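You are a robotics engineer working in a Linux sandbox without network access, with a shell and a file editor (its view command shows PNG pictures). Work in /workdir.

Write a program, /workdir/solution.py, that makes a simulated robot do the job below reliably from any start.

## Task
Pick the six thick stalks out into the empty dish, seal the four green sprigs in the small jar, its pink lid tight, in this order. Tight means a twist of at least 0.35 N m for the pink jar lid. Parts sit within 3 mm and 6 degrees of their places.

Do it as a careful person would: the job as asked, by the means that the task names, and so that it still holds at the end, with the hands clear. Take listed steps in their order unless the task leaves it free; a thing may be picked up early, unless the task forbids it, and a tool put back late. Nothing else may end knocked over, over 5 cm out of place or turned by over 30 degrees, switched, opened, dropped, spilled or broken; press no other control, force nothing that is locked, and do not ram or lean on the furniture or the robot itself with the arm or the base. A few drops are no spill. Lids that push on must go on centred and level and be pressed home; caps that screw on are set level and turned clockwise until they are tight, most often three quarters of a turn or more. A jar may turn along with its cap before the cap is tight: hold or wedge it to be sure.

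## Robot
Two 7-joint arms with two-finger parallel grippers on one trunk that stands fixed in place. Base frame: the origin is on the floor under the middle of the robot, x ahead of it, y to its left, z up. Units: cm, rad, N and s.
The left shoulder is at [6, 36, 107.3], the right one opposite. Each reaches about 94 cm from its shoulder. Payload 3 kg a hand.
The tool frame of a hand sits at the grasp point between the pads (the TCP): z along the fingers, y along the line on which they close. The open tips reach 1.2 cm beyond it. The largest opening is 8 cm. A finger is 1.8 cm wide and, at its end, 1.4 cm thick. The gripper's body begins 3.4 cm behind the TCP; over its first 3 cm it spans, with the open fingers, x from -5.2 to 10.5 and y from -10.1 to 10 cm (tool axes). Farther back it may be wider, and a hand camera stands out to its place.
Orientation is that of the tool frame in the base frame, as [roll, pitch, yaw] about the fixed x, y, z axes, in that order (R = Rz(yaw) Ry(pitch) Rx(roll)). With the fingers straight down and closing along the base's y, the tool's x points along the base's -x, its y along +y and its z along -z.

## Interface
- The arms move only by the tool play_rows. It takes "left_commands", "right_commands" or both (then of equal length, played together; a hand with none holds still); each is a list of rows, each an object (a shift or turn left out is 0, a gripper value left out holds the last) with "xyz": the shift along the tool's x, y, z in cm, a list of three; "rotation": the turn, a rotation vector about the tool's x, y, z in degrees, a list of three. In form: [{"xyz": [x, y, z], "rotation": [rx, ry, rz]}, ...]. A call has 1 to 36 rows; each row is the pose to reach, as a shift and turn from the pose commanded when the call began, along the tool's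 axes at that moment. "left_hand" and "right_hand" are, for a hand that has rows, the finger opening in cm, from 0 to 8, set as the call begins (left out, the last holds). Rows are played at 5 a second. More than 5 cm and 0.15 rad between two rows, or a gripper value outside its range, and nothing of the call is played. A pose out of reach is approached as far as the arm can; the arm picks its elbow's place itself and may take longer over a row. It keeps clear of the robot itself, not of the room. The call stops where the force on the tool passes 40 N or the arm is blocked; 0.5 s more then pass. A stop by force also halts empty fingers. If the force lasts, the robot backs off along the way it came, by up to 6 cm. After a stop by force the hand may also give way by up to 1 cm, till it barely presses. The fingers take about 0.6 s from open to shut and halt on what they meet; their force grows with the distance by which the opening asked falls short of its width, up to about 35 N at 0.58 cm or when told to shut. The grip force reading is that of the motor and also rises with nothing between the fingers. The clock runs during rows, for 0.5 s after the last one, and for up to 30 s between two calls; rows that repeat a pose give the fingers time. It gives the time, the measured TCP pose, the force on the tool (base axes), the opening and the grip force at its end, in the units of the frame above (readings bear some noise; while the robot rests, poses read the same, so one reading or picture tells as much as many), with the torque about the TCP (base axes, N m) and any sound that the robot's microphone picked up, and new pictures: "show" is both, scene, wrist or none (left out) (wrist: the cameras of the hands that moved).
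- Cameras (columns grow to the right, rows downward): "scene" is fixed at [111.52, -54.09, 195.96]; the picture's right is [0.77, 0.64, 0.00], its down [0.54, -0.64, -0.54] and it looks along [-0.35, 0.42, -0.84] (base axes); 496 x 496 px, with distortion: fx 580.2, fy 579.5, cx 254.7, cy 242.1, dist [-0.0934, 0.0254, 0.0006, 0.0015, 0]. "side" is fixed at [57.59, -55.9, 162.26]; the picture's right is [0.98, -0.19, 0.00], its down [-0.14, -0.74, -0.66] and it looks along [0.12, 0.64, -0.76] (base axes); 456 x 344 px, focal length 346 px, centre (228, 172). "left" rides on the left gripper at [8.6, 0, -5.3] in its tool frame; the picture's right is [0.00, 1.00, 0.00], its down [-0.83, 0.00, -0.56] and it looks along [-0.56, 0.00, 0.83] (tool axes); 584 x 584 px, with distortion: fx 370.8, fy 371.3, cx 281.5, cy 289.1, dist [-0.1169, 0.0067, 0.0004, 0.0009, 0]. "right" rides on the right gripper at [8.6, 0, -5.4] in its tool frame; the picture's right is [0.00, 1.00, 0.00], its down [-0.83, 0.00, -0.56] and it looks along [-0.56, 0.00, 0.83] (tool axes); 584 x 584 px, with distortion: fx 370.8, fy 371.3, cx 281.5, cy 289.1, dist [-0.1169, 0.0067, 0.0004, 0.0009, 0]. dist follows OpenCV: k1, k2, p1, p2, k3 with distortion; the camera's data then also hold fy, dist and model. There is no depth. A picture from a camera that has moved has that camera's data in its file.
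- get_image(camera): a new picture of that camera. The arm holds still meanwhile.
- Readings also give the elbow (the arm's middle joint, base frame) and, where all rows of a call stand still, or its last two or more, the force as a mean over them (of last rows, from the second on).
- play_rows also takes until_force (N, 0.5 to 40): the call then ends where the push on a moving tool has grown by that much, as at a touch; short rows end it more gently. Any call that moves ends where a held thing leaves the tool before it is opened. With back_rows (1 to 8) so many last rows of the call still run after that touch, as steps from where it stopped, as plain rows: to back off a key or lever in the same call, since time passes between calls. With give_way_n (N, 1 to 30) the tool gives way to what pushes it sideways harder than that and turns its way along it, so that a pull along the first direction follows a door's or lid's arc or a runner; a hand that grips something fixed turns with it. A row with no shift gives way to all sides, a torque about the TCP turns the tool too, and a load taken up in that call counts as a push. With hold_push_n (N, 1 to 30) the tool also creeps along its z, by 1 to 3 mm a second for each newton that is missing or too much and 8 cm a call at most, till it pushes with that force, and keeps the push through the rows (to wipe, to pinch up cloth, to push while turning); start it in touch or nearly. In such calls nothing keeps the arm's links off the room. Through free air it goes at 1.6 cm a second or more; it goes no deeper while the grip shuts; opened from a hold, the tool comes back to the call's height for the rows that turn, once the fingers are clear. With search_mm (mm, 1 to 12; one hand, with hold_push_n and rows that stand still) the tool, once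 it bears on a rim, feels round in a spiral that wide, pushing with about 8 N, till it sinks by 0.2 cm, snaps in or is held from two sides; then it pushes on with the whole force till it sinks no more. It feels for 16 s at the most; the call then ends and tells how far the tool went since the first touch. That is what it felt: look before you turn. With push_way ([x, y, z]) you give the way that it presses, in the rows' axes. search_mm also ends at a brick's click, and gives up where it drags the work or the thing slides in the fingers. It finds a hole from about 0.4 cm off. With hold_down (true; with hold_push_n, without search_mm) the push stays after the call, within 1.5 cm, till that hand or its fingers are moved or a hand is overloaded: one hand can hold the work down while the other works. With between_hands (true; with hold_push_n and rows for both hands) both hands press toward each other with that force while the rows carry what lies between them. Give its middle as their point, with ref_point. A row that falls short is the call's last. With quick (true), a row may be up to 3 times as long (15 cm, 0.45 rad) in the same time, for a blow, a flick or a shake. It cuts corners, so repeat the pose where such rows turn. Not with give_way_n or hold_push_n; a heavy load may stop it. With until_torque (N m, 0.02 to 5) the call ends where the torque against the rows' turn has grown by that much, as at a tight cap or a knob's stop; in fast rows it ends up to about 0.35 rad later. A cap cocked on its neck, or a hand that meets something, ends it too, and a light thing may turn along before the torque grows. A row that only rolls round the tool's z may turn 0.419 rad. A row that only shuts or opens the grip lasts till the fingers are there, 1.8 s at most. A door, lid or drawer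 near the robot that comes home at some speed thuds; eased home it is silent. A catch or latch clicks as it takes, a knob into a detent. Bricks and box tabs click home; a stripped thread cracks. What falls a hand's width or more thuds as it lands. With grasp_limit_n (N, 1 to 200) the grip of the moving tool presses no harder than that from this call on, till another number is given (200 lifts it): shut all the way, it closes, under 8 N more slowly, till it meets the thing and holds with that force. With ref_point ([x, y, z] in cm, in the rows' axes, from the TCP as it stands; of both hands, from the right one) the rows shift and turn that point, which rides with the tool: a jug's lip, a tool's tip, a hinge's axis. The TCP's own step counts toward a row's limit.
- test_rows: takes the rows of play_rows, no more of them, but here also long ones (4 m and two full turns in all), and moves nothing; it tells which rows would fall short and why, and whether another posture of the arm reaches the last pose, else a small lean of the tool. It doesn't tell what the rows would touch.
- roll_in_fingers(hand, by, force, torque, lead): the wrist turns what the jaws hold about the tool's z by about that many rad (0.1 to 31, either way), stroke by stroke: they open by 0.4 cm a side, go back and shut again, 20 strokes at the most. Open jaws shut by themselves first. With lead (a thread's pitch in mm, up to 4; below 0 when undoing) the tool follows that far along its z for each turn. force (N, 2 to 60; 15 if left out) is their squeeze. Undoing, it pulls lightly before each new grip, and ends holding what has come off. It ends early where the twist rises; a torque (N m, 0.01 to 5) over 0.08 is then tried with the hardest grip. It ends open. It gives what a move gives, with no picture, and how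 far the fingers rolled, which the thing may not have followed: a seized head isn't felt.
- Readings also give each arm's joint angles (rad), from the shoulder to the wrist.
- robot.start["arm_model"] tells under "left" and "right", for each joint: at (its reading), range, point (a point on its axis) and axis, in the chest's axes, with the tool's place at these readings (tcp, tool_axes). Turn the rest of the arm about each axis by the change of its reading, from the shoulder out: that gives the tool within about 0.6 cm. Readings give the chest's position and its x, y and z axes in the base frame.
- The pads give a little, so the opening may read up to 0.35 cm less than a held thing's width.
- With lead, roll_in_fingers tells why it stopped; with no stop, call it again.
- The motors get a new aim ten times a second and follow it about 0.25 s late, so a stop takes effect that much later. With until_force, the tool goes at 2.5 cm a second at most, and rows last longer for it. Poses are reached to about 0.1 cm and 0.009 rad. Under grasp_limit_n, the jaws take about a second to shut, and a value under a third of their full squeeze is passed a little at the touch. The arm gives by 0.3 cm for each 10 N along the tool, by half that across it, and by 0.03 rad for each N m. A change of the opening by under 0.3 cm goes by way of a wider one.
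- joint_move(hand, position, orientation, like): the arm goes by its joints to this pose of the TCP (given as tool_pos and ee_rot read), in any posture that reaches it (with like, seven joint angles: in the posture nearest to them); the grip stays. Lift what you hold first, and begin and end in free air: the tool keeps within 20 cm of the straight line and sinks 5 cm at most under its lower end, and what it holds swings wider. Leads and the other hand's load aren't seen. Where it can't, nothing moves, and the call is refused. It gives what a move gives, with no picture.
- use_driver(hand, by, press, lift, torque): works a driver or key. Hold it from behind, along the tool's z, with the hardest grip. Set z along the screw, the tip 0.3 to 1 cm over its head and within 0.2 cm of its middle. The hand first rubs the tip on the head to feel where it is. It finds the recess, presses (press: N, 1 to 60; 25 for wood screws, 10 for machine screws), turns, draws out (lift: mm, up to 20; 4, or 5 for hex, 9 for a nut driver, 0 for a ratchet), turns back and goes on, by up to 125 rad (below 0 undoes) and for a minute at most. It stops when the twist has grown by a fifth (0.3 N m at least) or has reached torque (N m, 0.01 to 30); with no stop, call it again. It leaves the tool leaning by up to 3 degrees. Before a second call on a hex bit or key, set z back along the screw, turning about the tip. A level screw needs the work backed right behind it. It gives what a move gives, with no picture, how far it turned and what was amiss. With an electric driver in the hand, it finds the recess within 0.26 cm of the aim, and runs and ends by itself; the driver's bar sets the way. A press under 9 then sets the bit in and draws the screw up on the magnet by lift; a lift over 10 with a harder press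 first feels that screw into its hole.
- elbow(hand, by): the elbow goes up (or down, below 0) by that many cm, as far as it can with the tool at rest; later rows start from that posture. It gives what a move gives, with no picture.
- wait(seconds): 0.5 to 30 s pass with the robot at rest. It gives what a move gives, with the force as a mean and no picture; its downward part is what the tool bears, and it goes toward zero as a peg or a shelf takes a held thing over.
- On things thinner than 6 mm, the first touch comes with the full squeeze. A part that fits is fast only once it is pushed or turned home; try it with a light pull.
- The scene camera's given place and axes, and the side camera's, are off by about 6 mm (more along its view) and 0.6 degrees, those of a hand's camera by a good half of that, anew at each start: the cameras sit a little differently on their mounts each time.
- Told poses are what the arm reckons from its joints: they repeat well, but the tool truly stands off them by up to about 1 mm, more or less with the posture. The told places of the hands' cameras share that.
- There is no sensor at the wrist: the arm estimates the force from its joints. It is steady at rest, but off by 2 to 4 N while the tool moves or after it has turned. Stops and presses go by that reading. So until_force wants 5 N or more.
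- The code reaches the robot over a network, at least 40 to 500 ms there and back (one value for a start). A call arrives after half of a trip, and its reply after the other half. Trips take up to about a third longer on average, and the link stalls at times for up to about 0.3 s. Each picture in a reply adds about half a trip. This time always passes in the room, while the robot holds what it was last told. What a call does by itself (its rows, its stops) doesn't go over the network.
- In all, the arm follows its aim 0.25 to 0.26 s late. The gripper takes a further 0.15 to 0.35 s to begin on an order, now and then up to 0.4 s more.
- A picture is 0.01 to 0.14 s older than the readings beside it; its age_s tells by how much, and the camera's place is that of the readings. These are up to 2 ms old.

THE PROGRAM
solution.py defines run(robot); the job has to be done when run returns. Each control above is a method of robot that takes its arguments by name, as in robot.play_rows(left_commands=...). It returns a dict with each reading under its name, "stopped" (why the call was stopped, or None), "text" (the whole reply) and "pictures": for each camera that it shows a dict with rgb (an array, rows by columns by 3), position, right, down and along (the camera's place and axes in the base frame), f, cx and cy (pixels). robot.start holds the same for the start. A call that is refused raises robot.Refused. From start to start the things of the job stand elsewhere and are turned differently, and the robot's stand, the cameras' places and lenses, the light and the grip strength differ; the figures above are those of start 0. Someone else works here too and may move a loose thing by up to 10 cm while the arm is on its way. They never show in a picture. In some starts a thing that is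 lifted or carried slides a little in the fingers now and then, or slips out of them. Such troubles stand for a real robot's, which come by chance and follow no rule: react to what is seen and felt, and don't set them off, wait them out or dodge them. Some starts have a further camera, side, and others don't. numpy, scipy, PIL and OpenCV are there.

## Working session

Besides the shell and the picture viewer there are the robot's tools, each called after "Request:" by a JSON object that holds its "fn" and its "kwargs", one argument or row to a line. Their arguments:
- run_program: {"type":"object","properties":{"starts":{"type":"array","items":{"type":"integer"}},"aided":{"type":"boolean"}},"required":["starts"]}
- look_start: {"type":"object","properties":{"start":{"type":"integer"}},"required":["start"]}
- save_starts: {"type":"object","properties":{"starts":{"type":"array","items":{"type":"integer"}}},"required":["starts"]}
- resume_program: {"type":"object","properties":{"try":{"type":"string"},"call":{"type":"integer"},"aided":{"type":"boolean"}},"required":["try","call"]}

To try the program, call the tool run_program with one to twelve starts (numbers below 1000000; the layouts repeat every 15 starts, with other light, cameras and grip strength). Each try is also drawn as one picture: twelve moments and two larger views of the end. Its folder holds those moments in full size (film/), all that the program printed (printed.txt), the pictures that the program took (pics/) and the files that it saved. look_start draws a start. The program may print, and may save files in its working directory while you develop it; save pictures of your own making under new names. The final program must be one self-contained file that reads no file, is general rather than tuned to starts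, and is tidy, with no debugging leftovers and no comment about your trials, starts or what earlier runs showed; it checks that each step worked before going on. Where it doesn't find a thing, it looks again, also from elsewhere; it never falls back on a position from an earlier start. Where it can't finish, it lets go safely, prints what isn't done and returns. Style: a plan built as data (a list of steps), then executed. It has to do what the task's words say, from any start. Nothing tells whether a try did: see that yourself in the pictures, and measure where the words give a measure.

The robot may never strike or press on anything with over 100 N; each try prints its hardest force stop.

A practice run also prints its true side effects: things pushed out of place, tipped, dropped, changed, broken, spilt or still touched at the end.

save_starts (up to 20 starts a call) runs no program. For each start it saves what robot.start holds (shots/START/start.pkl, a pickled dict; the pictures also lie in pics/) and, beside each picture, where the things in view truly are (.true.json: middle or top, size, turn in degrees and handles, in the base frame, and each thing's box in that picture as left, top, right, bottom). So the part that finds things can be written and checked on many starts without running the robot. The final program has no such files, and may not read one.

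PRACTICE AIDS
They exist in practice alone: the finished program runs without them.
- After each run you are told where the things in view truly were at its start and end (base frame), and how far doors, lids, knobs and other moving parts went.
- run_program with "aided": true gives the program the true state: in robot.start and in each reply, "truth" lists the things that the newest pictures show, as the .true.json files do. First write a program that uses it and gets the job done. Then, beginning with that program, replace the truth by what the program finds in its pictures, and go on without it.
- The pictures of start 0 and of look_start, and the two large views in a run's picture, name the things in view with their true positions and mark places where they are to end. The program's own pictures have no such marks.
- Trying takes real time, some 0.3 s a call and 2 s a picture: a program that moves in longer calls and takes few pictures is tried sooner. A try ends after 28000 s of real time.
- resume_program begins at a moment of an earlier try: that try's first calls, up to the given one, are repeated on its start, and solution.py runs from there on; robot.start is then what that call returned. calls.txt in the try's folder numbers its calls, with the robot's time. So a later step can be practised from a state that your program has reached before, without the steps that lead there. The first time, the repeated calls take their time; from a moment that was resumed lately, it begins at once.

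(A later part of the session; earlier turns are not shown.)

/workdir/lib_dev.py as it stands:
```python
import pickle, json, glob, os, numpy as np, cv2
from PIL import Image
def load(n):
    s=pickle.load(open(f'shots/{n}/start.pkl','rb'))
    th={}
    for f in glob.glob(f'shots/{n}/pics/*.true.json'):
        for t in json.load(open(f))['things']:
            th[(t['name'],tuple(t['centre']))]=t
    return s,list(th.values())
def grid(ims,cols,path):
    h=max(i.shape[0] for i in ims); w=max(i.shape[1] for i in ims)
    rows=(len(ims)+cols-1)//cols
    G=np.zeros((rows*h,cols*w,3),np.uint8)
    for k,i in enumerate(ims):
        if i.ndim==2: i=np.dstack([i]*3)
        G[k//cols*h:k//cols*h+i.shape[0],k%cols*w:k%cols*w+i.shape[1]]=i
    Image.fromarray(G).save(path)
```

```bash
cd /workdir; cat src/d_find.py src/e_small.py src/f_grasp.py
```

```text
# ---------------------------------------------------------------- finding vessels

@dataclass(eq=False)
class Pan:
    """The tray or the dish: a rounded rectangle with a flat flange."""
    centre: np.ndarray
    yaw: float
    size: tuple
    table: float

    @property
    def top(self):
        return self.table + self.size[2]

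    @property
    def axes(self):
        return np.array([heading(self.yaw), heading(self.yaw + np.pi / 2)])

    def outside(self, xy):
        """The distance outside the flange's outer edge, below zero within it."""
        over = abs((np.asarray(xy)[..., :2] - self.centre) @ self.axes.T) - np.divide(self.size[:2], 2) + PAN_CORNER
        u, v = over[..., 0], over[..., 1]
        return np.hypot(np.maximum(u, 0), np.maximum(v, 0)) + np.minimum(np.maximum(u, v), 0) - PAN_CORNER

    def outline(self):
        """Points along the outer edge, and the outward directions there."""
        corners = (np.divide(self.size[:2], 2) - PAN_CORNER) * np.array([(1, 1), (-1, 1), (-1, -1), (1, -1), (1, 1)])
        spine = np.concatenate([[a] * 8 + list(np.linspace(a, b, 24)) for a, b in zip(corners, corners[1:])])
        normals = heading(np.concatenate([k + np.minimum(np.arange(32) / 8, 1) for k in range(4)]) * np.pi / 2)
        return self.centre + (spine + PAN_CORNER * normals) @ self.axes, normals @ self.axes

    def walls(self, xy):
        """The height of the flange and the sloping wall; zero off them."""
        return np.interp(-self.outside(xy), [0, PAN_FLANGE, PAN_WALL], [self.top, self.top, self.table], 0, 0)

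    def shows(self, points, eye):
        """Whether points lower than the rim are not hidden by the pan from this eye."""
        at_rim = self.outside(points + (eye - points) * (self.top - points[..., 2:]) / (eye[2] - points[..., 2:]))
        return np.where(self.outside(points) < -2, at_rim < -PAN_FLANGE, at_rim > 0.1)


def table_height(points):
    """The height at which most of the matched points above the floor lie."""
    heights = points[points[:, 2] > 40, 2]
    if len(heights) < 10:
        return None
    levels = np.arange(heights.min(), heights.max(), 0.02)
    return levels[np.exp(-((heights[:, None] - levels) / 0.2) ** 2).sum(0).argmax()]


def fit_pan(views, pan, least_seen=0.6):
    """Move a pan's outline onto the bright edge of its flange. Returns it with its score."""
    def moved(x):
        return replace(pan, centre=pan.centre + x[:2], yaw=pan.yaw + x[2] / 15)

    def score(x, reach):
        guess = moved(x)
        points, normals = guess.outline()
        pairs = at_height([points - reach * normals, points + reach * normals], guess.top - 0.2)
        samples = (view.sample(pairs, view.light) for view in views)
        step, seen = fuse((np.tanh(1.5 * (light[0] - light[1])), ok.all(0)) for light, ok in samples)
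        return step.sum() / max((seen > 0).sum(), least_seen * len(step)) - 0.01 * x @ x

    change, value = np.zeros(3), 0.0
    for reach in (0.6, 0.15):
        change, value = climb(lambda x: score(x, reach), change, reach)
    return moved(change), value


def find_pan(views, size, table, grid, avoid=None):
    """Search the grid for a pan of this size that does not overlap avoid."""
    def edges(view):
        light, ok = view.sample(at_height(grid.xy, table + size[2] - 0.2), view.light)
        slope = np.array(np.gradient(blur(light, 1.2)))
        return slope / (np.hypot(*slope) + 0.08), ok

    slope = fuse(map(edges, views), 0.3)[0]
    patch = Grid((0, 0), 21, grid.cell, bearing(grid.axes[0]))
    allowed = True if avoid is None else avoid.outside(grid.xy) > size[0] / 2 - 2.5
    guesses = []
    for yaw in np.arange(-90, 90, 3) * DEG:
        gap = Pan(np.zeros(2), yaw, size, table).outside(patch.xy)
        kernels = np.gradient(ramp(-gap, -0.3, 0.3))
        match = sum(cv2.filter2D(s, -1, k, borderType=cv2.BORDER_CONSTANT) for s, k in zip(slope, kernels)) * allowed
        guesses.append((match.max(), Pan(grid.xy.reshape(-1, 2)[match.argmax()], yaw, size, table)))
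    fits = [fit_pan(views, pan) for _, pan in sorted(guesses, key=lambda g: -g[0])[:3]]
    pan, score = max(fits, key=lambda fit: fit[1])
    pan.score = score #DBG
    return pan if score > 0.45 else None


def ring_votes(view, grid, z, radius):
    """For each cell, how well a thin bright ring around it shows at this height, and how much of it is in sight."""
    light, ok = view.sample(at_height(grid.xy, z), view.light)
    light = blur(light, 1.0 if grid.cell > 0.07 else 1.5)
    uu, uv, vv = (cv2.Sobel(light, -1, k, 2 - k, ksize=3) / 4 for k in range(3))
    weight = ok * (uu + vv < 0) / (np.hypot(uu - vv, 2 * uv) + 0.012)
    patch = Grid((0, 0), radius + 0.3, grid.cell)
    ring, angle = np.exp(-((norm(patch.xy) - radius) / 0.08) ** 2), 2 * bearing(patch.xy)
    ring /= ring.sum()
    votes = -sum(cv2.filter2D(np.float32(part * weight), -1, ring * wave)
                 for part, wave in ((uu - vv, np.cos(angle)), (2 * uv, np.sin(angle))))
    seen = cv2.filter2D(np.float32(ok), -1, ring)
    return votes / np.maximum(seen, 0.3), np.maximum(seen, 0)


def find_mouth(views, grid, z, radius):
    """The likeliest place of a glass jar's open mouth, and its score."""
    def layer(view):
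        votes, seen = ring_votes(view, grid, z - 0.16, radius)
        return votes, seen * np.minimum(1, (24 / norm(at_height(grid.xy, z) - view.eye)) ** 2)

    votes = fuse(map(layer, views), 0.5)[0]
    return grid.xy.reshape(-1, 2)[votes.argmax()], votes.max()


def fit_lid(views, centre, z):
    """Fit the outline of a level lid whose top is at z. Returns its middle and the score."""
    normals = heading(np.arange(0, 360, 5) * DEG)
    images = [np.log(blur(view.rgb[..., 0], 0.8) + 10) + view.tint("pink") for view in views]

    def score(xy, reach):
        layers = []
        for view, image in zip(views, images):
            facing = ((view.eye[:2] - xy - LID_RADIUS * normals) * normals).sum(1) > 0
            pairs = [xy + (LID_RADIUS + side * reach) * normals for side in (-1, 1)]
            value, ok = view.sample(at_height(pairs, z - 0.05 - (LID_HEIGHT - 0.05) * facing), image)
            layers.append((np.tanh(value[0] - value[1]), ok.all(0)))
        step, seen = fuse(layers)
        return step.sum() / max((seen > 0).sum(), 0.6 * len(step))

    value = 0.0
    for reach in (0.7, 0.25, 0.08):
        centre, value = climb(lambda xy: score(xy, reach), centre[:2], reach)
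    return centre, value


# ---------------------------------------------------------------- finding stalks and sprigs

@dataclass(eq=False)
class Piece:
    """A stalk or a sprig lying on a surface at the height floor."""
    kind: str
    centre: np.ndarray
    yaw: float
    floor: float
    score: float
    length: float
    leaves: tuple = None

    @property
    def width(self):
        return STALK_WIDTH if self.kind == "stalk" else SPRIG_WIDTH

    def distance(self, xy):
        """The distance from the piece's axis."""
        offset = abs((xy[..., :2] - self.centre) @ np.array([heading(self.yaw), heading(self.yaw + np.pi / 2)]).T)
        return np.hypot(np.maximum(offset[..., 0] - (self.length - self.width) / 2, 0), offset[..., 1])

    def litter(self, xy):
        """How surely leaves lie at these places near the piece."""
        if self.leaves is None:
            return np.zeros(xy.shape[:-1])
        grid, share = self.leaves
        return share[grid.cells(xy)] * (self.distance(xy) > 0.4)


def floor_at(pans, xy):
    return pans[0].table + PAN_FLOOR * np.any([pan.outside(xy) < -2 for pan in pans], 0)


def sightings(views, pans, grid, lift):
    """For each view that sees some of the grid: the view, the grid's points and how well it sees each."""
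    points = at_height(grid.xy, floor_at(pans, grid.xy) + lift)
    for view in views:
        weight = np.float32(view.sample(points, view.light)[1])
        seen = points[weight > 0]
        weight[weight > 0] = np.all([pan.shows(seen, view.eye) for pan in pans], 0) * np.minimum(
            1, (26 / norm(seen - view.eye)) ** 4)
        if weight.max() > 0.1:
            yield view, points, weight


def grain(rgb):
    """The direction across the local edges as (cos, sin) of twice its angle, short where it is unclear."""
    level = np.log(blur(rgb, 0.7) + 10)
    u, v = np.gradient(level, axis=(0, 1))
    uu, uv, vv = (blur(product.mean(2), 0.8) for product in (u * u, u * v, v * v))
    return np.array([uu - vv, 2 * uv]) / (uu + vv + 1e-4)


def trimmed(stalk):
    """The stalk with the middle and the length that its ends give, if both lie bare."""
    grid, tan = stalk.leaves
    steps = np.arange(-110, 111) * 0.05
    line = stalk.centre + steps[:, None] * heading(stalk.yaw)
    band = line + np.linspace(-0.2, 0.2, 5)[:, None, None] * heading(stalk.yaw + np.pi / 2)
    runs = ndimage.label(tan[grid.cells(band)].max(0) > 0.45)[0]
    run = steps[runs == runs[110]]
    if not runs[110] or not 6.0 < np.ptp(run) < 7.7:
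        return stalk
    return replace(stalk, centre=stalk.centre + run.mean() * heading(stalk.yaw), length=np.ptp(run))


def find_stalks(views, pans, grid):
    """Straight tan rods, which leaves may partly cover, the likeliest first."""
    def layer(view, points, weight):
        tan = view.sample(points, view.tint("tan"))[0]
        return np.array([tan, *grain(view.sample(points)[0])]), weight * ~mirror

    mirror = np.any([abs(pan.outside(grid.xy) + 2.2) < 0.65 for pan in pans], 0)
    maps, seen = fuse(itertools.starmap(layer, sightings(views, pans, grid, STALK_WIDTH / 2)), 0.03)
    if not np.any(seen):
        return []
    maps = np.float32(np.dstack([*maps, seen < 0.05]))
    size = int(np.hypot(*grid.shape)) + 2

    def along(image, length, width):
        return cv2.blur(image, tuple(2 * int(extent / grid.cell / 2) + 1 for extent in (width, length)))

    best, best_yaw = np.zeros(grid.shape, np.float32), np.zeros(grid.shape)
    for angle in np.arange(0, 180, 3):
        spin = cv2.getRotationMatrix2D(grid.middle[::-1].tolist(), -float(angle), 1)
        spin[:, 2] += size / 2 - grid.middle[::-1]
        tan, cos, sin, hidden = cv2.split(cv2.warpAffine(maps, spin, (size, size)))
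        lined = -(cos * np.float32(np.cos(2 * angle * DEG)) + sin * np.float32(np.sin(2 * angle * DEG)))
        core = ramp(along(tan, 0.3, 0.25), 0.15, 0.6)
        flank = along(tan, 0.6, 0.3)
        flanks = [np.roll(flank, side * round(0.65 / grid.cell), 1) for side in (-1, 1)]
        bare = core * ramp(along(lined, 0.8, 0.6), 0.35, 0.8) * (1 - 0.25 * (flanks[0] + flanks[1]))
        score = along(bare - 1.5 * np.maximum(1 - core - hidden, 0), 6.2, 0)
        score = cv2.warpAffine(score, spin, grid.shape[::-1], flags=cv2.INTER_LINEAR | cv2.WARP_INVERSE_MAP)
        best_yaw[score > best] = angle * DEG + bearing(grid.axes[0])
        best = np.maximum(best, score * ~mirror)
    find_stalks.dbg = maps, best.copy() #DBG
    stalks = []
    while best.max() > 0.06 and len(stalks) < 25:
        cell = np.unravel_index(best.argmax(), best.shape)
        centre, yaw = grid.xy[cell], best_yaw[cell]
        stalks.append(trimmed(Piece("stalk", centre, yaw, float(floor_at(pans, centre)), float(best[cell]),
                                    STALK_LENGTH, (grid, maps[..., 0]))))
        offset = abs((grid.xy - centre) @ np.array([heading(yaw), heading(yaw + np.pi / 2)]).T)
        parallel = abs(wrap(best_yaw - yaw, np.pi)) < 20 * DEG
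        best[(offset[..., 0] < np.where(parallel, 5.5, 1)) & (offset[..., 1] < 0.5 + 0.08 * offset[..., 0])] = 0
    return stalks


def past_jar(points, eye, jar):
    """Whether points are seen without looking through what lies in the jar."""
    if jar is None:
        return True
    slant = (eye - points)[..., :2] / (eye[2] - points[..., 2:])
    return np.all([norm(points[..., :2] + slant * rise - jar) > JAR_RADIUS for rise in (-1, 0, 2, 4)], 0)


def blobs(views, pans, grid, colour, lift, jar=None):
    """The patches on which the views agree that they have this colour: (cells' places, agreement)."""
    share = fuse(((view.sample(points, view.tint(colour))[0], weight * past_jar(points, view.eye, jar))
                  for view, points, weight in sightings(views, pans, grid, lift)), 0.03)[0]
    labels, count = ndimage.label(blur(share + np.zeros(grid.shape), 0.12 / grid.cell) > 0.4)
    return [(grid.xy[labels == k], share[labels == k].mean()) for k in range(1, count + 1)]


def find_sprigs(views, pans, grid, jar):
    sprigs = []
    for cells, share in blobs(views, pans, grid, "green", 1.1, jar):
        area = len(cells) * grid.cell ** 2
        if 0.8 < area < 16:
            centre = cells.mean(0)
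            axis = np.linalg.eigh(np.cov(cells.T))[1][:, 1]
            ahead = (cells - centre) @ axis > 0
            for part in [cells] if area < 8.5 else [cells[ahead], cells[~ahead]]:
                yaw = bearing(np.linalg.eigh(np.cov(part.T))[1][:, 1])
                sprigs.append(Piece("sprig", part.mean(0), yaw, float(floor_at(pans, centre)),
                                    share * min(area / 4.5, 1), SPRIG_LENGTH))
    return sorted(sprigs, key=lambda sprig: -sprig.score)


def find_lid(views, pans, grid, lift):
    """The middle of the pink lid whose top is this high, or None."""
    fits = [fit_lid(views, cells.mean(0), floor_at(pans, cells.mean(0)) + lift)
            for cells, _ in blobs(views, pans, grid, "pink", lift) if 12 < len(cells) * grid.cell ** 2 < 50]
    centre, score = max(fits, key=lambda fit: fit[1], default=(None, 0))
    say("lid", centre, score) #DBG
    return centre if score > 0.35 else None


def find_clutter(views, table, grid, unknown):
    """The tops of whatever stands on the unknown cells: space is free where bare table shows behind it."""
    def bare(view):
        light, ok = view.sample(at_height(grid.xy, table), view.light)
        usual = np.percentile(light[ok & unknown] if (ok & unknown).any() else view.light, 40)
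        return np.float32((view.light < usual + 0.45) * view.tint("grey"))

    images = [bare(view) for view in views]
    tops, solid = np.zeros(grid.shape), unknown
    for z in table + np.arange(0.5, TRAVEL_HEIGHT - 2, 0.5):
        free, seen = fuse(view.sample(at_height(grid.xy, z), image) for view, image in zip(views, images))
        solid = solid & (free < (0.3 if z < table + 2 else 0.08)) & (seen > 2)
        tops[solid] = z
    labels, count = ndimage.label(ndimage.binary_opening(tops > table + 1))
    return np.array([0] + [np.percentile(tops[labels == k], 20) + 0.3 for k in range(1, count + 1)])[labels]


# ---------------------------------------------------------------- planning grasps

@dataclass
class Bench:
    """What is known to be on the table."""
    tray: Pan
    dish: Pan = None
    jar: np.ndarray = None
    lid: np.ndarray = None
    clutter: tuple = None
    pieces: list = field(default_factory=list)

    @property
    def table(self):
        return self.tray.table

    @property
    def pans(self):
        return [pan for pan in (self.tray, self.dish) if pan]

    def tops(self, xy, without=None):
        """The height of what stands at these places; zero where nothing does."""
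        grid, clutter = self.clutter
        layers = [clutter[grid.cells(xy)]] + [pan.walls(xy) for pan in self.pans if pan is not without]
        for centre, radius, height in ((self.jar, JAR_RADIUS + 0.3, JAR_HEIGHT + 0.3), (self.lid, LID_RADIUS, LID_HEIGHT)):
            if centre is not None and centre is not without:
                layers.append((norm(xy - centre) < radius) * (self.table + height))
        layers += [(piece.distance(xy) < piece.width / 2) * (piece.floor + piece.width)
                   for piece in self.pieces if piece is not without and piece.score > 0.5]
        return np.max(layers, 0)


def wire(corners, spacing):
    """Points along the closed line through the corners."""
    corners = np.array(corners, float)
    return np.concatenate([np.linspace(a, b, int(norm(b - a) / spacing) + 1, endpoint=False)
                           for a, b in zip(corners, np.roll(corners, -1, 0))])


def gripper_points(opening):
    profile = [(0.92, 0, 1.2), (0.92, 1.4, 1.2), (0.95, 1.4, -0.3), (1.1, 2.45, -2.5), (1.1, 2.65, -3.4), (1.1, 0, -3.4)]
    fingers = [wire([(face * x, side * (opening / 2 + y), z) for x, y, z in profile], 0.6)
               for face in (-1, 1) for side in (-1, 1)]
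    body = [wire([(back, -half, z), (front, -half, z), (front, half, z), (back, half, z)], 0.3 * -z - 0.3)
            for back, front, half, z in BODY_SECTIONS]
    return np.concatenate(fingers + body)


def carried(points, places, axes):
    """Points given in tool axes, for each pose of the tool."""
    return np.float32(places[:, None] + points @ axes.swapaxes(1, 2))


class Obstacles:
    """The tops of all that stands around a place, widened by each of the margins."""

    MARGINS = [(0.2, 0.03, np.inf), (0.4, 0.08, 1.0), (0.8, 0.08, 0.4), (1.6, 0.8, 0.2)]

    def __init__(self, bench, centre, without=None, half=17):
        self.grid, self.table, self.layers = Grid(centre, half, 0.1), bench.table, []
        tops = np.float32(bench.tops(self.grid.xy, without))
        for beside, above, cost in self.MARGINS:
            disc = np.uint8(norm(Grid((0, 0), beside, self.grid.cell).xy) < beside + 0.03)
            self.layers.append((cv2.dilate(tops, disc) + above, cost))

    def cost(self, places, axes, opening, load=None):
        """For each pose of the tool, how tight it is; infinite where the gripper or the load's points collide."""
        own = gripper_points(opening)
        points = carried(own, places, axes)
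        total = np.where((points[:, own[:, 2] < -3, 2] < self.table + 1).any(1), np.inf, 0.0)
        if load is not None:
            points = np.concatenate([points, np.broadcast_to(load, (len(points), *load.shape[-2:]))], 1)
        cells = self.grid.cells(points)
        for tops, cost in self.layers:
            total[(points[..., 2] < tops[cells]).any(1)] += cost
        return total


@dataclass
class Grasp:
    """A pose of the tool; load holds points along the piece's axis, in tool axes, once it is held."""
    arm: Arm
    place: np.ndarray
    axes: np.ndarray
    opening: float
    cost: float
    load: np.ndarray = None


def best_pose(arms, places, axes, opening, cost):
    totals = np.array([cost + arm.strain(places, axes) for arm in arms])
    which, k = np.unravel_index(totals.argmin(), totals.shape)
    return Grasp(arms[which], places[k], axes[k], opening, totals[which, k])


def tilted(yaws, pitches, rolls):
    """Tool axes for all combinations of these angles in degrees, with the pitch and the roll of each."""
    angles = np.array(list(itertools.product(-np.asarray(yaws), pitches, rolls)))
    return FINGERS_DOWN @ Rotation.from_euler("ZYX", angles, degrees=True).as_matrix(), angles[:, 1], angles[:, 2]


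def bites(piece):
    """Ways to take a piece: (shift along it, shift across it, skew of the fingers in degrees, opening, cost)."""
    stalk = piece.kind == "stalk"
    for skew, shift, play in itertools.product(range(-60, 61, 15), np.arange(-3, 4) * 0.8 if stalk else (-0.5, 0, 0.5),
                                               (0.3, 0.5)):
        angle = abs(skew) * DEG
        if stalk:
            opening = (STALK_WIDTH + 2 * play) / np.cos(angle) + 1.9 * np.tan(angle)
        else:
            opening = SPRIG_WIDTH + 3 * play + (SPRIG_LENGTH - SPRIG_WIDTH) * np.sin(angle)
        yield shift, 0.0, skew, opening, 2 * angle ** 2 + abs(shift) * (0.1 if stalk else 1.0) + 0.25 * (play < 0.5)
    for aside in (0.0, -0.3, 0.3, -0.55, 0.55):
        yield 0.0, aside, 90, min(8, piece.length + 1.1), (2.6 if stalk else 1.5) + 2 * abs(aside)


def plan_grasp(bench, piece, arms, handicap):
    """The best grasp of a piece, with the tips on the floor. Its cost is infinite if there is none."""
    stalk, obstacles, found = piece.kind == "stalk", Obstacles(bench, piece.centre, piece), []
    pad = np.array(list(itertools.product(np.linspace(-0.9, 0.9, 19), [0], np.linspace(-0.6, 1.2, 19))))
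    for shift, aside, skew, opening, cost in bites(piece):
        swivel = skew % 90 and skew * stalk
        steepest = 19 if skew == 90 and stalk else 550 / max(abs(swivel), 1)
        axes, pitch, roll = tilted(piece.yaw / DEG + skew + np.array([0, 180]),
                                   [p for p in range(-30, 31, 6) if abs(p) < steepest],
                                   np.arange(-2, 3) * (3.5 if stalk and skew < 90 else 1 if stalk else 8))
        pads = pad @ axes.swapaxes(1, 2)
        biting = abs(pads[..., 2] - pads[..., 2].min(1, keepdims=True) - 0.4 * piece.width) < 0.12
        spot = piece.centre + shift * heading(piece.yaw)
        middle = spot + aside * heading(piece.yaw + np.pi / 2) * ramp(abs(pitch), 18, 6)[:, None]
        places = at_height(middle - (pads[..., :2] * biting[..., None]).sum(1) / biting.sum(1)[:, None],
                           piece.floor - (gripper_points(opening) @ axes[:, 2].T).min(0))
        spine = np.linspace(-0.5, 0.5, 7)[:, None] * (piece.length - piece.width) - shift
        load = at_height(spot + spine * heading(piece.yaw + swivel * DEG), piece.floor + piece.width / 2)
        sole = np.array(list(itertools.product((-1.1, 0, 1.1), np.linspace(-1, 1, 14) * (opening / 2 + 1.4), [1.2])))
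        raised = (opening + 2.8) * np.sin(abs(roll) * DEG) / piece.width
        cost = (cost + 0.7 * (pitch / min(steepest, 24)) ** 2 + np.where(raised < 1.05, 1.5 * raised ** 2, np.inf)
                + 3 * piece.litter(carried(sole, places, axes)).mean(1)
                + obstacles.cost(places + 0.05 * UP, axes, opening, load if swivel else None))
        for arm in arms:
            grasp = best_pose([arm], places, axes, opening, cost + handicap(arm))
            found.append(replace(grasp, load=(load - grasp.place) @ grasp.axes))
            found[-1].dbg = "%s sh%.1f/%.1f sk%d lean%s w%.1f c%.1f" % (arm.side[0], shift, aside, skew, np.round(grasp.axes[2, :2] / DEG), opening, grasp.cost) #DBG
    return min(found, key=lambda grasp: grasp.cost)


def plan_upright(bench, place, opening, arms, without, yaws=range(0, 360, 6)):
    """The best pose with the fingers straight down at this place."""
    axes = tilted(yaws, [0], [0])[0]
    places = np.tile(place, (len(axes), 1))
    return best_pose(arms, places, axes, opening, Obstacles(bench, place, without).cost(places, axes, opening))


def plan_laying(bench, pan, grasp, crowding):
    """The best pose for letting a held piece go just over a pan's floor; crowding gives the cost of its places."""
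    arm, opening = grasp.arm, min(8, grasp.arm.width + 0.9)
    spots = Grid(pan.centre, np.divide(pan.size[:2], 2) - 4, 1.5, pan.yaw).xy.reshape(-1, 2)
    axes, pitch, roll = tilted(pan.yaw / DEG + np.arange(0, 360, 22.5), range(-24, 25, 8), range(-12, 13, 6))
    load = grasp.load @ axes.swapaxes(1, 2)
    lowest = np.minimum((gripper_points(opening) @ axes[:, 2].T).min(0), load[..., 2].min(1) - 0.3)
    places = at_height(spots[:, None] - load[:, 3, :2], pan.table + PAN_FLOOR + 0.6 - lowest).reshape(-1, 3)
    cost = np.tile(0.6 * (load[..., 2].max(1) - lowest) + (pitch / 40) ** 2 + (roll / 20) ** 2, len(spots))
    axes = np.tile(axes, (len(spots), 1, 1))
    load = carried(grasp.load, places, axes)
    inside = -pan.outside(load).max(1) - PAN_WALL
    cost = cost + crowding(load) + np.where(inside > 0.6, ramp(inside, 2, 0.6), np.inf)
    few = np.argsort(cost + arm.strain(places, axes))[:2500]
    tight = Obstacles(bench, pan.centre, half=26).cost(places[few], axes[few], opening)
    return best_pose([arm], places[few], axes[few], opening, cost[few] + tight)
```

```bash
cd /workdir; cat dbg.py dev.py build.sh ed.py; for s in 46 48 49 53 56 57; do echo == $s; tail -n 3 runs/016_start$s/log.txt | cut -c1-220; done; grep -c UNTANGLE runs/016_start*/log.txt
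```

```text
import pickle, time, sys, traceback
np.set_printoptions(precision=2, suppress=True, linewidth=200)
LOG = dict(pics=[], sight=[]); TRUTH = {}; CLOCK = [0]; VIEWS = {}; SEEN = set()
def say(*a): print("%4d" % CLOCK[0], *[("%.2f" % x if isinstance(x, (float, np.floating)) else x) for x in a])
def key_of(t): return t["name"]
def note_truth(r):
    for t in r.get("truth") or []:
        ts = TRUTH.setdefault(t["name"], [])
        ts[:] = [o for o in ts if t["name"] in ("thick stalk", "green sprig") and norm(np.subtract(o["centre"], t["centre"])) > 1.5] + [t]
def note_reply(arm):
    r = arm.reply; CLOCK[0] = r["clock"]
    st = r["stopped"]
    LOG.setdefault("q", []).append((CLOCK[0], arm.side, arm.place, arm.read("joint angles"), float(arm.slack(arm.place, arm.axes)), arm.read("ft_force"), arm.width, sys._getframe(2).f_code.co_name, sys._getframe(3).f_code.co_name))
    if st and "as much as was asked" not in st: say("STOP", arm.side, st, arm.place, arm.width)
    for l in r["text"].split("\n"):
        if any(w in l for w in ("reach", "sound", "heard", "thud", "crack")): say("TEXT", arm.side, l[:200], sys._getframe(3).f_code.co_name, sys._getframe(4).f_code.co_name)
def note_picture(arm, r):
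    note_truth(r); f = sys._getframe(2); tags = []
    while f and f.f_code.co_name != "run": tags.append(f.f_code.co_name); f = f.f_back
    p = r["pictures"][arm.side]; VIEWS[tuple(p["position"])] = len(LOG["pics"])
    LOG["pics"].append(dict(tags=tags, cam=arm.side, pic={k: v for k, v in p.items() if k != "rgb"}, pose=arm.measured(), width=arm.width, truth=r.get("truth"), known=pickle.loads(pickle.dumps(TRUTH)), clock=CLOCK[0], surveys=JOB[0].surveys,
        pans=JOB[0].bench and [(p.centre, p.yaw, p.size, p.table) for p in JOB[0].bench.pans], jar=JOB[0].bench and JOB[0].bench.jar))
def note_sighting(piece, views):
    LOG["sight"].append(dict(piece=(piece.kind, piece.centre, piece.yaw, piece.floor, piece.score, piece.length), views=[VIEWS[tuple(v.told_place)] for v in views]))
def error(name, xy):
    return xy is not None and name in TRUTH and "err %s" % (xy - TRUTH[name][-1]["centre"][:2])
def describe(p):
    s = "%s%.2f@%.1f,%.1f" % (p.kind[:2], p.score, *p.centre)
    ts = TRUTH.get("thick stalk" if p.kind == "stalk" else "green sprig")
    if ts:
        t = min(ts, key=lambda t: norm(p.centre - t["centre"][:2])); y = t["yaw"] * DEG; d = p.centre - t["centre"][:2]
        s += "(%.1f,%.2f,%d)" % (d @ heading(y), d @ heading(y + np.pi / 2), wrap(p.yaw - y, np.pi) / DEG) if norm(d) < 3.5 else "(none)"
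    return s
JOB = []
_init = Job.__init__
def _new(self, robot): _init(self, robot); JOB.append(self)
Job.__init__ = _new
_run = run
def run(robot):
    import io, contextlib
    note_truth(robot.start); t0 = time.time(); out = io.StringIO()
    with contextlib.redirect_stdout(out):
        try: _run(robot)
        except Exception: traceback.print_exc(file=out)
    LOG["cams"] = {a.side: (a.camera.mount, a.camera.cast) for a in JOB[0].arms}
    pickle.dump(LOG, open("meta.pkl", "wb")); text = out.getvalue(); open("log.txt", "w").write(text)
    lines = text.strip().split("\n")
    print("\n".join([l[:110] for l in lines[:-1] if "SETBACK" in l][:8] + lines[-1:]), "| real %ds cpu %ds pics %d" % (time.time() - t0, time.process_time(), len(LOG["pics"])))
from lib_dev import *
import time
for _f in sorted(glob.glob('src/*.py')): exec(compile(open(_f).read(),_f,'exec'))
RUNS=sorted(glob.glob('runs/00[678]_start*'),key=lambda r:int(r.split('start')[1])%15)
def data(r,cal=True):
    L=pickle.load(open(r+'/log.pkl','rb'))
    M={s:Camera() for s in('left','right')}
    if cal: M={k:Camera(m) for k,m in pickle.load(open('v/cal_%s.pkl'%os.path.basename(r),'rb')).items()}
    V=[]
    for l in L:
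        v=View(l['pic'],M[l['cam']],l['pose'],l['width']); v.tag=l['tag']; v.cam=l['cam']; V.append(v)
    T={}
    for l in L:
        for t in l['truth'] or []:
            ts=T.setdefault(t['name'],[])
            if not any(norm(np.subtract(t['centre'],o['centre']))<.5 for o in ts): ts.append(t)
    if cal:
        tr=T['picking tray'][0]; g=Grid(tr['centre'],(16,30),.5,tr['yaw']*DEG); loc=abs((g.xy-g.centre)@g.axes.T); P=at_height(g.xy[(loc[...,0]>14)|(loc[...,1]>20)],76)[None]
        for k,c in M.items():
            S=[v.sample(P,v.chroma()) for v in V if v.cam==k]; c.cast=np.median(np.concatenate([s[ok] for s,ok in S]),0)
    return V,T,M
def pans(T): return [Pan(np.array(T[n][0]['centre'][:2]),T[n][0]['yaw']*DEG,s,76.) for n,s in(('picking tray',TRAY_SIZE),('empty steel dish',DISH_SIZE))]
np.set_printoptions(precision=2,suppress=True,linewidth=220)
def say(*a): print(*a)
def full(r):
    r=glob.glob('runs/'+r+'*')[0] if not r.startswith('runs') else r
    L=pickle.load(open(r+'/meta.pkl','rb')); fs=[f for f in sorted(glob.glob(r+'/pics/*.png'),key=lambda f:int(os.path.basename(f).split('_')[0])) if '/000_' not in f]
    assert len(fs)==len(L['pics']),(len(fs),len(L['pics']))
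    C={k:Camera(*v) for k,v in L['cams'].items()}
    import functools
    @functools.lru_cache(40)
    def view(i):
        l=L['pics'][i]; v=View(dict(l['pic'],rgb=np.array(Image.open(fs[i]).convert('RGB'))),C[l['cam']],l['pose'],l['width']); v.l=l; v.i=i
        v.pans=l['pans'] and [Pan(*p) for p in l['pans']]; return v
    L['view']=view; L['idx']=lambda *tags:[i for i,l in enumerate(L['pics']) if all(t in l['tags'] for t in tags)]
    return L
def sheet(L,idx,size=300,cols=6,path='v/a.png'):
    ims=[]
    for i in idx:
        v=L['view'](i); im=cv2.resize(v.rgb,(size,size),interpolation=cv2.INTER_AREA); cv2.putText(im,'%d t%d %s'%(i,v.l['clock'],[t for t in v.l['tags'] if 'look' not in t and '<' not in t][0]),(3,14),0,.45,(0,255,255)); ims.append(im)
    grid(ims,cols,path)
#!/bin/sh
# ./build.sh        -> debug build;  ./build.sh final -> clean build
cd /workdir
if [ "$1" = final ]; then cat src/*.py | grep -v '#DBG$' > solution.py; else cat src/*.py dbg.py > solution.py; fi
python -m py_compile solution.py && wc -l solution.py
def sub(f,*pairs):
    f='/workdir/'+(f if '.' in f else __import__('glob').glob('src/'+f+'*')[0]); s=open(f).read()
    for a,b in zip(pairs[::2],pairs[1::2]):
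        if isinstance(a,tuple):
            i=s.index(a[0]); j=s.index(a[1],i+1) if a[1] else len(s); s=s[:i]+b+s[j:]
        else:
            assert s.count(a)==1,(s.count(a),a); s=s.replace(a,b)
    open(f,'w').write(s)
== 46
1089 TEXT right right hand out of reach, approached as far as the arm can: row 11 (row 11: joint 5 at its end (1 is at the shoulder); short by 0.4 cm and 0.017 rad) run run
Stopped: the arm fell short. Not done: tighten the lid; take the hands away.
1091 TEXT left heard: thud let_go run
== 48
 990 TEXT right right hand out of reach, approached as far as the arm can: row 12 (row 12: joint 5, 7 at its end (1 is at the shoulder); short by 3.7 cm and 0.14 rad) run run
Stopped: the arm fell short. Not done: tighten the lid; take the hands away.
 992 TEXT left heard: thud, thud let_go run
== 49
 920 TEXT right right hand out of reach, approached as far as the arm can: row 12 (row 12: joint 5 at its end (1 is at the shoulder); short by 3.7 cm and 0.14 rad) run run
Stopped: the arm fell short. Not done: tighten the lid; take the hands away.
 922 TEXT left heard: thud let_go run
== 53
 765 TEXT right right hand out of reach, approached as far as the arm can: row 11 (row 11: joint 5 at its end (1 is at the shoulder); short by 0.4 cm and 0.017 rad) run run
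Stopped: the arm fell short. Not done: tighten the lid; take the hands away.
 767 TEXT left heard: thud let_go run
== 56
 852 TEXT right right hand out of reach, approached as far as the arm can: row 12 (row 12: joint 5 at its end (1 is at the shoulder); short by 3.5 cm and 0.14 rad) run run
Stopped: the arm fell short. Not done: tighten the lid; take the hands away.
 853 TEXT left heard: thud let_go run
== 57
 815 TEXT right right hand out of reach, approached as far as the arm can: row 12 (row 12: joint 5 at its end (1 is at the shoulder); short by 3.6 cm and 0.14 rad) run run
Stopped: the arm fell short. Not done: tighten the lid; take the hands away.
 817 TEXT left heard: thud let_go run
runs/016_start45/log.txt:8
runs/016_start46/log.txt:5
runs/016_start47/log.txt:0
runs/016_start48/log.txt:2
runs/016_start49/log.txt:3
runs/016_start51/log.txt:5
runs/016_start52/log.txt:10
runs/016_start53/log.txt:4
runs/016_start55/log.txt:8
runs/016_start56/log.txt:4
runs/016_start57/log.txt:2
runs/016_start59/log.txt:4
```

```bash
cd /workdir; grep -h UNTANGLE runs/016_start{45,52,59}/log.txt | cut -c1-160; cat > t8.py <<'E'
from dev import *
S=pickle.load(open('shots/0/start.pkl','rb'))
m=S['arm_model']['right']
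for k,v in m.items(): print(k,np.array(v).tolist())
L=pickle.load(open('runs/016_start45/meta.pkl','rb'))
for q in L['q'][:40]: print(int(q[0]),q[1][0],q[2],np.array(q[3]),'%.1f'%q[4],q[7],q[8])
print()
for q in L['q'][-6:]: print(int(q[0]),q[1][0],q[2],np.array(q[3]),'%.1f'%q[4],q[7],q[8])
L=pickle.load(open('runs/016_start59/meta.pkl','rb'))
for q in L['q'][-12:]: print(int(q[0]),q[1][0],q[2],np.array(q[3]),'%.1f'%q[4],q[7],q[8])
E
python t8.py; cat runs/016_start47/log.txt | head -5 | cut -c1-250
```

```text
 132 UNTANGLE [-0.534, 0.867, 1.255, 2.035, -1.171, 1.038, -1.58] [0.031, 0.335, 0.592, 1.88, -0.22, 0.991, -2.142] None
 284 UNTANGLE [-1.19, -0.878, 0.614, 2.388, 0.463, 1.534, -0.469] [0.035, 0.305, -0.374, 1.874, 0.131, 0.99, -0.08] None
 431 UNTANGLE [0.538, 1.138, 0.234, 0.92, -0.122, 1.1, -1.506] [0.033, 0.365, 0.709, 1.874, -0.272, 1.004, -1.339] None
 515 UNTANGLE [-2.47, 1.019, 2.41, 2.363, -0.604, 1.648, 0.635] [-0.922, 0.328, 0.513, 1.871, -0.188, 0.997, 0.124] None
 591 UNTANGLE [-2.482, 1.002, 2.407, 2.363, -0.597, 1.627, 0.607] [-0.922, 0.321, 0.513, 1.88, -0.187, 0.984, 0.113] None
 684 UNTANGLE [-2.459, 1.028, 2.412, 2.365, -0.613, 1.649, 0.642] [-0.922, 0.325, 0.518, 1.874, -0.188, 0.991, 0.122] None
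 780 UNTANGLE [-0.899, -0.752, 0.429, 2.405, 0.29, 1.447, -0.295] [-0.033, 0.298, -0.309, 1.878, 0.112, 0.983, -0.075] None
 843 UNTANGLE [-2.424, -1.311, 2.428, 0.841, 0.731, 1.082, 0.164] [0.499, 0.286, -0.124, 1.88, 0.045, 0.979, 0.347] None
 273 UNTANGLE [-1.812, -0.873, 2.07, 1.73, 0.972, 1.21, 0.682] [0.642, 0.288, -0.154, 1.878, 0.052, 0.981, 0.679] None
 295 UNTANGLE [-0.988, -0.799, 0.518, 2.393, 0.363, 1.484, -0.368] [-0.009, 0.295, -0.279, 1.878, 0.094, 0.983, -0.052] None
 512 UNTANGLE [-1.211, 0.834, 1.332, 2.012, -1.251, 0.658, -2.527] [-0.52, 0.33, 0.578, 1.88, -0.215, 0.988, -2.145] None
 648 UNTANGLE [-2.423, 0.937, 2.468, 2.375, -0.525, 1.58, 0.543] [-0.269, 0.284, -0.005, 1.878, 0.003, 0.984, -0.007] None
 703 UNTANGLE [-2.325, -1.293, 2.101, 0.864, 1.192, 1.232, 0.391] [0.565, 0.288, -0.178, 1.878, 0.059, 0.984, 0.674] None
 761 UNTANGLE [-1.051, -0.824, 0.555, 2.396, 0.403, 1.496, -0.412] [-0.016, 0.293, -0.278, 1.881, 0.098, 0.979, -0.068] None
 923 UNTANGLE [-2.306, -1.168, 2.161, 1.028, 1.031, 1.431, 0.887] [0.401, 0.284, -0.028, 1.88, 0.01, 0.981, 0.712] None
 987 UNTANGLE [-1.045, -0.822, 0.55, 2.398, 0.4, 1.491, -0.408] [-0.009, 0.295, -0.288, 1.876, 0.103, 0.986, -0.072] None
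1147 UNTANGLE [-2.262, -1.257, 1.991, 1.011, 1.194, 1.51, 0.859] [0.497, 0.284, -0.133, 1.883, 0.045, 0.974, 0.684] None
1210 UNTANGLE [-2.414, 0.932, 2.464, 2.367, -0.525, 1.588, 0.55] [-0.264, 0.281, -0.01, 1.883, 0.007, 0.976, -0.007] None
 106 UNTANGLE [-2.416, -1.126, 2.361, 1.005, 0.899, 1.157, 0.408] [0.513, 0.286, -0.188, 1.88, 0.068, 0.979, 0.668] None
 507 UNTANGLE [-1.084, -0.827, 0.578, 2.375, 0.412, 1.511, -0.426] [-0.009, 0.295, -0.281, 1.878, 0.094, 0.984, -0.065] None
 663 UNTANGLE [-2.452, 1.012, 2.414, 2.363, -0.595, 1.639, 0.621] [-0.806, 0.305, 0.419, 1.88, -0.148, 0.986, 0.096] None
 766 UNTANGLE [-1.072, -0.829, 0.571, 2.382, 0.408, 1.506, -0.422] [-0.012, 0.293, -0.281, 1.878, 0.101, 0.984, -0.068] None
at [0.21153, -0.28955, 0.16214, 2.32373, 0.05149, 1.10514, 0.34296]
range [[-2.86234, 2.86234], [-1.72788, 1.72788], [-2.86234, 2.86234], [0.10472, 3.03687], [-2.86234, 2.86234], [-0.57596, 3.12414], [-3.64774, 2.07694]]
point [[6.0, -36.0, 0.0], [6.0, -36.0, 0.0], [-2.82, -37.89, 30.28], [4.53, -34.95, 32.61], [40.16, -21.74, 22.7], [40.16, -21.74, 22.7], [48.44, -18.78, 11.99]]
axis [[0.0, 0.0, 1.0], [-0.2099, 0.9777, 0.0], [-0.2792, -0.0599, 0.9584], [-0.3584, 0.9324, -0.0461], [0.8409, 0.301, -0.4497], [-0.3371, 0.9415, -0.0002], [-0.0006, -0.0004, -1.0]]
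slides [False, False, False, False, False, False, False]
tcp [48.43, -18.79, 1.99]
tool_axes [[-1.0, -0.0009, 0.0006], [-0.0009, 1.0, -0.0004], [-0.0006, -0.0004, -1.0]]
3 l [ 45.49  50.36 120.3 ] [-0.11 -0.33 -0.2   2.05 -0.06  1.59  0.06] 21.1 travel find_tray
7 l [ 62.18  12.16 120.3 ] [ 0.26  0.31  0.18  1.28 -0.05  1.72  0.04] 6.0 travel find_tray
12 l [ 38.92  47.97 120.3 ] [-0.12 -0.55 -0.18  2.23 -0.07  1.62  0.08] 26.0 travel find_tray
15 r [ 45.48 -50.37 120.3 ] [-0.13 -0.33 -0.18  2.05 -0.05  1.59  0.05] 21.1 travel find_tray
19 r [ 62.16 -12.17 120.3 ] [ 0.25  0.31  0.2   1.29 -0.05  1.72  0.04] 6.0 travel find_tray
24 r [ 38.9  -47.97 120.3 ] [-0.14 -0.55 -0.17  2.23 -0.07  1.63  0.08] 26.0 travel find_tray
27 r [ 39.34 -46.7  118.01] [-0.13 -0.67 -0.14  2.41 -0.09  1.4   0.09] 31.0 travel use
31 l [65.59 15.37 98.42] [ 0.22  0.45  0.13  1.64 -0.06  1.25  0.04] 12.1 travel go
35 l [65.64 35.78 98.42] [ 0.01  0.34 -0.01  1.81  0.01  1.18 -0.01] 15.5 travel go
38 l [86.04 35.83 98.92] [ 0.01  0.81 -0.01  1.12  0.    1.02  0.01] 3.7 travel go
41 l [86.15 23.14 98.92] [ 0.14  0.87  0.03  1.01 -0.03  1.07  0.01] 2.6 travel go
44 l [85.32 10.71 98.46] [ 0.27  0.95  0.07  0.9  -0.07  1.06  0.02] 1.7 travel go
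48 l [71.93 10.16 90.01] [ 0.2   0.71  0.25  1.48 -0.35  1.02 -1.15] 9.2 travel go
52 l [77.19 33.68 99.91] [-0.27  0.41  0.32  1.87 -0.62  0.45 -2.38] 17.7 travel go
56 l [76.93 15.74 99.91] [-0.08  0.5   0.41  1.76 -0.67  0.5  -2.37] 15.2 travel go
58 l [68.17 13.15 90.01] [-0.12  0.53  0.49  1.94 -0.59  0.54 -2.45] 19.4 travel go
67 l [ 37.61  51.09 118.01] [-0.9  -0.72  0.34  2.41  0.22  1.43 -0.22] 31.0 travel use
70 r [ 65.59 -23.86  98.55] [ 0.13  0.37  0.08  1.75 -0.02  1.21  0.02] 14.3 travel go
74 r [65.42 -3.53 98.55] [ 0.36  0.61  0.2   1.39 -0.11  1.35  0.07] 7.6 travel go
77 r [ 85.19 -10.97  98.54] [ 0.24  0.94  0.12  0.92 -0.1   1.04  0.04] 1.8 travel go
81 r [71.52  1.28 90.01] [ 0.35  0.89  0.31  1.18 -0.41  1.16 -1.15] 4.6 travel go
86 r [ 77.05  -5.27 100.05] [ 0.02  0.63  0.48  1.58 -0.73  0.6  -2.38] 11.5 travel go
89 r [ 77.04 -23.31 100.05] [-0.21  0.45  0.42  1.83 -0.68  0.48 -2.35] 16.7 travel go
92 r [68.35 -2.19 90.01] [ 0.02  0.67  0.55  1.74 -0.67  0.65 -2.44] 14.7 travel go
116 r [ 39.34 -46.7  117.94] [-0.81 -0.73  0.37  2.41  0.25  1.43 -0.25] 31.1 travel use
120 l [62.1   5.17 89.94] [-0.24  0.74  0.85  1.73 -0.49  1.06  1.02] 14.1 travel go
127 l [55.97  3.66 89.94] [-0.53  0.87  1.25  2.04 -1.17  1.04 -1.58] 23.3 travel go
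132 l [56.04  3.64 90.94] [-0.55  0.85  1.27  2.03 -1.15  1.05 -1.59] 23.1 move untangle
140 l [79.93  6.02 89.94] [ 0.42  0.9  -0.03  1.2  -0.07  0.86  0.44] 4.8 travel go
145 l [79.93  6.02 80.97] [ 0.42  1.05 -0.03  1.16 -0.08  0.75  0.45] 4.3 move lower
149 l [82.53  6.01 80.97] [ 0.4   1.17 -0.03  0.94 -0.07  0.84  0.43] 2.0 slide make_room
152 l [62.04  5.11 89.94] [0.44 0.53 0.04 1.75 0.1  0.97 0.67] 14.2 travel go
159 l [55.91  3.61 89.94] [ 0.12  0.38  0.48  2.11 -0.49  0.64 -1.95] 23.3 travel go
168 l [ 37.4   51.52 117.94] [-0.74 -0.69  0.21  2.41  0.14  1.41 -0.14] 31.1 travel use
173 r [58.98  4.39 89.94] [-0.02  0.74  0.8   1.71 -0.62  0.97 -0.56] 14.0 travel go
178 r [58.98  4.39 81.69] [ 0.04  0.87  0.71  1.69 -0.72  0.86 -0.51] 13.8 move lower
181 r [58.98  4.39 78.29] [ 0.07  0.93  0.67  1.67 -0.75  0.82 -0.5 ] 13.5 move lower
185 r [58.98  4.39 77.27] [ 0.08  0.95  0.66  1.66 -0.76  0.81 -0.49] 13.3 move feel_down
187 r [58.98  4.39 77.34] [ 0.08  0.95  0.66  1.66 -0.75  0.81 -0.49] 13.3 move pick
190 r [58.98  4.39 77.34] [ 0.08  0.95  0.66  1.66 -0.75  0.81 -0.49] 13.3 grip pick

1277 l [70.07  5.6  99.94] [ 0.41  0.57  0.04  1.45 -0.02  1.12  0.97] 8.4 travel tighten
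1282 r [ 53.22 -10.26 103.53] [-0.88 -1.42  1.56  2.61  2.86  0.81 -1.43] 39.5 tighten run
1284 l [70.12  5.61 99.59] [ 0.41  0.57  0.04  1.45 -0.02  1.12  0.97] 8.4 release let_go
1285 l [70.12  5.61 99.59] [ 0.41  0.57  0.04  1.45 -0.02  1.12  0.97] 8.4 move let_go
1287 r [ 53.22 -10.26 103.53] [-0.88 -1.42  1.56  2.61  2.86  0.81 -1.43] 39.5 release let_go
1288 r [ 53.22 -10.26 103.53] [-0.88 -1.42  1.56  2.61  2.86  0.81 -1.43] 39.5 move let_go
890 r [51.13 -7.74 90.08] [-0.71  0.7   1.32  2.27 -1.12  0.9  -1.54] 29.5 travel go
898 r [ 39.53 -46.06 118.08] [-2.42  0.94  2.46  2.37 -0.53  1.59  0.56] 31.0 travel use
903 l [54.14 -8.6  90.08] [-1.55 -0.74  2.22  1.84  0.66  0.81 -1.14] 17.0 travel go
907 l [54.14 -8.6  83.6 ] [-1.62 -0.85  2.31  1.82  0.75  0.73 -1.19] 16.8 move lower
910 l [54.17 -8.54 80.2 ] [-1.66 -0.91  2.36  1.8   0.8   0.69 -1.21] 16.5 move lower
917 l [54.17 -8.54 77.2 ] [-1.69 -0.95  2.4   1.78  0.83  0.65 -1.23] 16.0 move feel_down
917 l [54.17 -8.54 77.77] [-1.68 -0.95  2.4   1.78  0.83  0.66 -1.23] 16.1 move pick
921 l [54.17 -8.54 77.77] [-1.68 -0.95  2.4   1.78  0.83  0.66 -1.23] 16.1 grip pick
923 l [54.17 -8.54 82.77] [-1.64 -0.85  2.33  1.82  0.76  0.71 -1.19] 16.8 move pick
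924 l [54.17 -8.54 91.08] [-1.54 -0.73  2.2   1.84  0.65  0.84 -1.15] 16.9 move untangle
926 l [54.17 -8.54 91.08] [-1.54 -0.73  2.2   1.83  0.65  0.84 -1.15] 16.9 release let_go
927 l [54.17 -8.54 91.08] [-1.54 -0.73  2.2   1.83  0.65  0.84 -1.15] 16.9 move let_go
  32 TEXT left left hand out of reach, approached as far as the arm can: row 17 (row 17: the arm is stretched; short by 2.5 cm and 0.035 rad) find_tray run
Stopped: the arm fell short. Not done: find the tray; find the things on the bench; pick the six stalks into the dish; put the four sprigs into the jar; screw the lid onto the jar; tighten the lid; take the hands away.
Traceback (most recent call last):
  File "solution.py", line 1452, in run
    step(job, **arguments)
```

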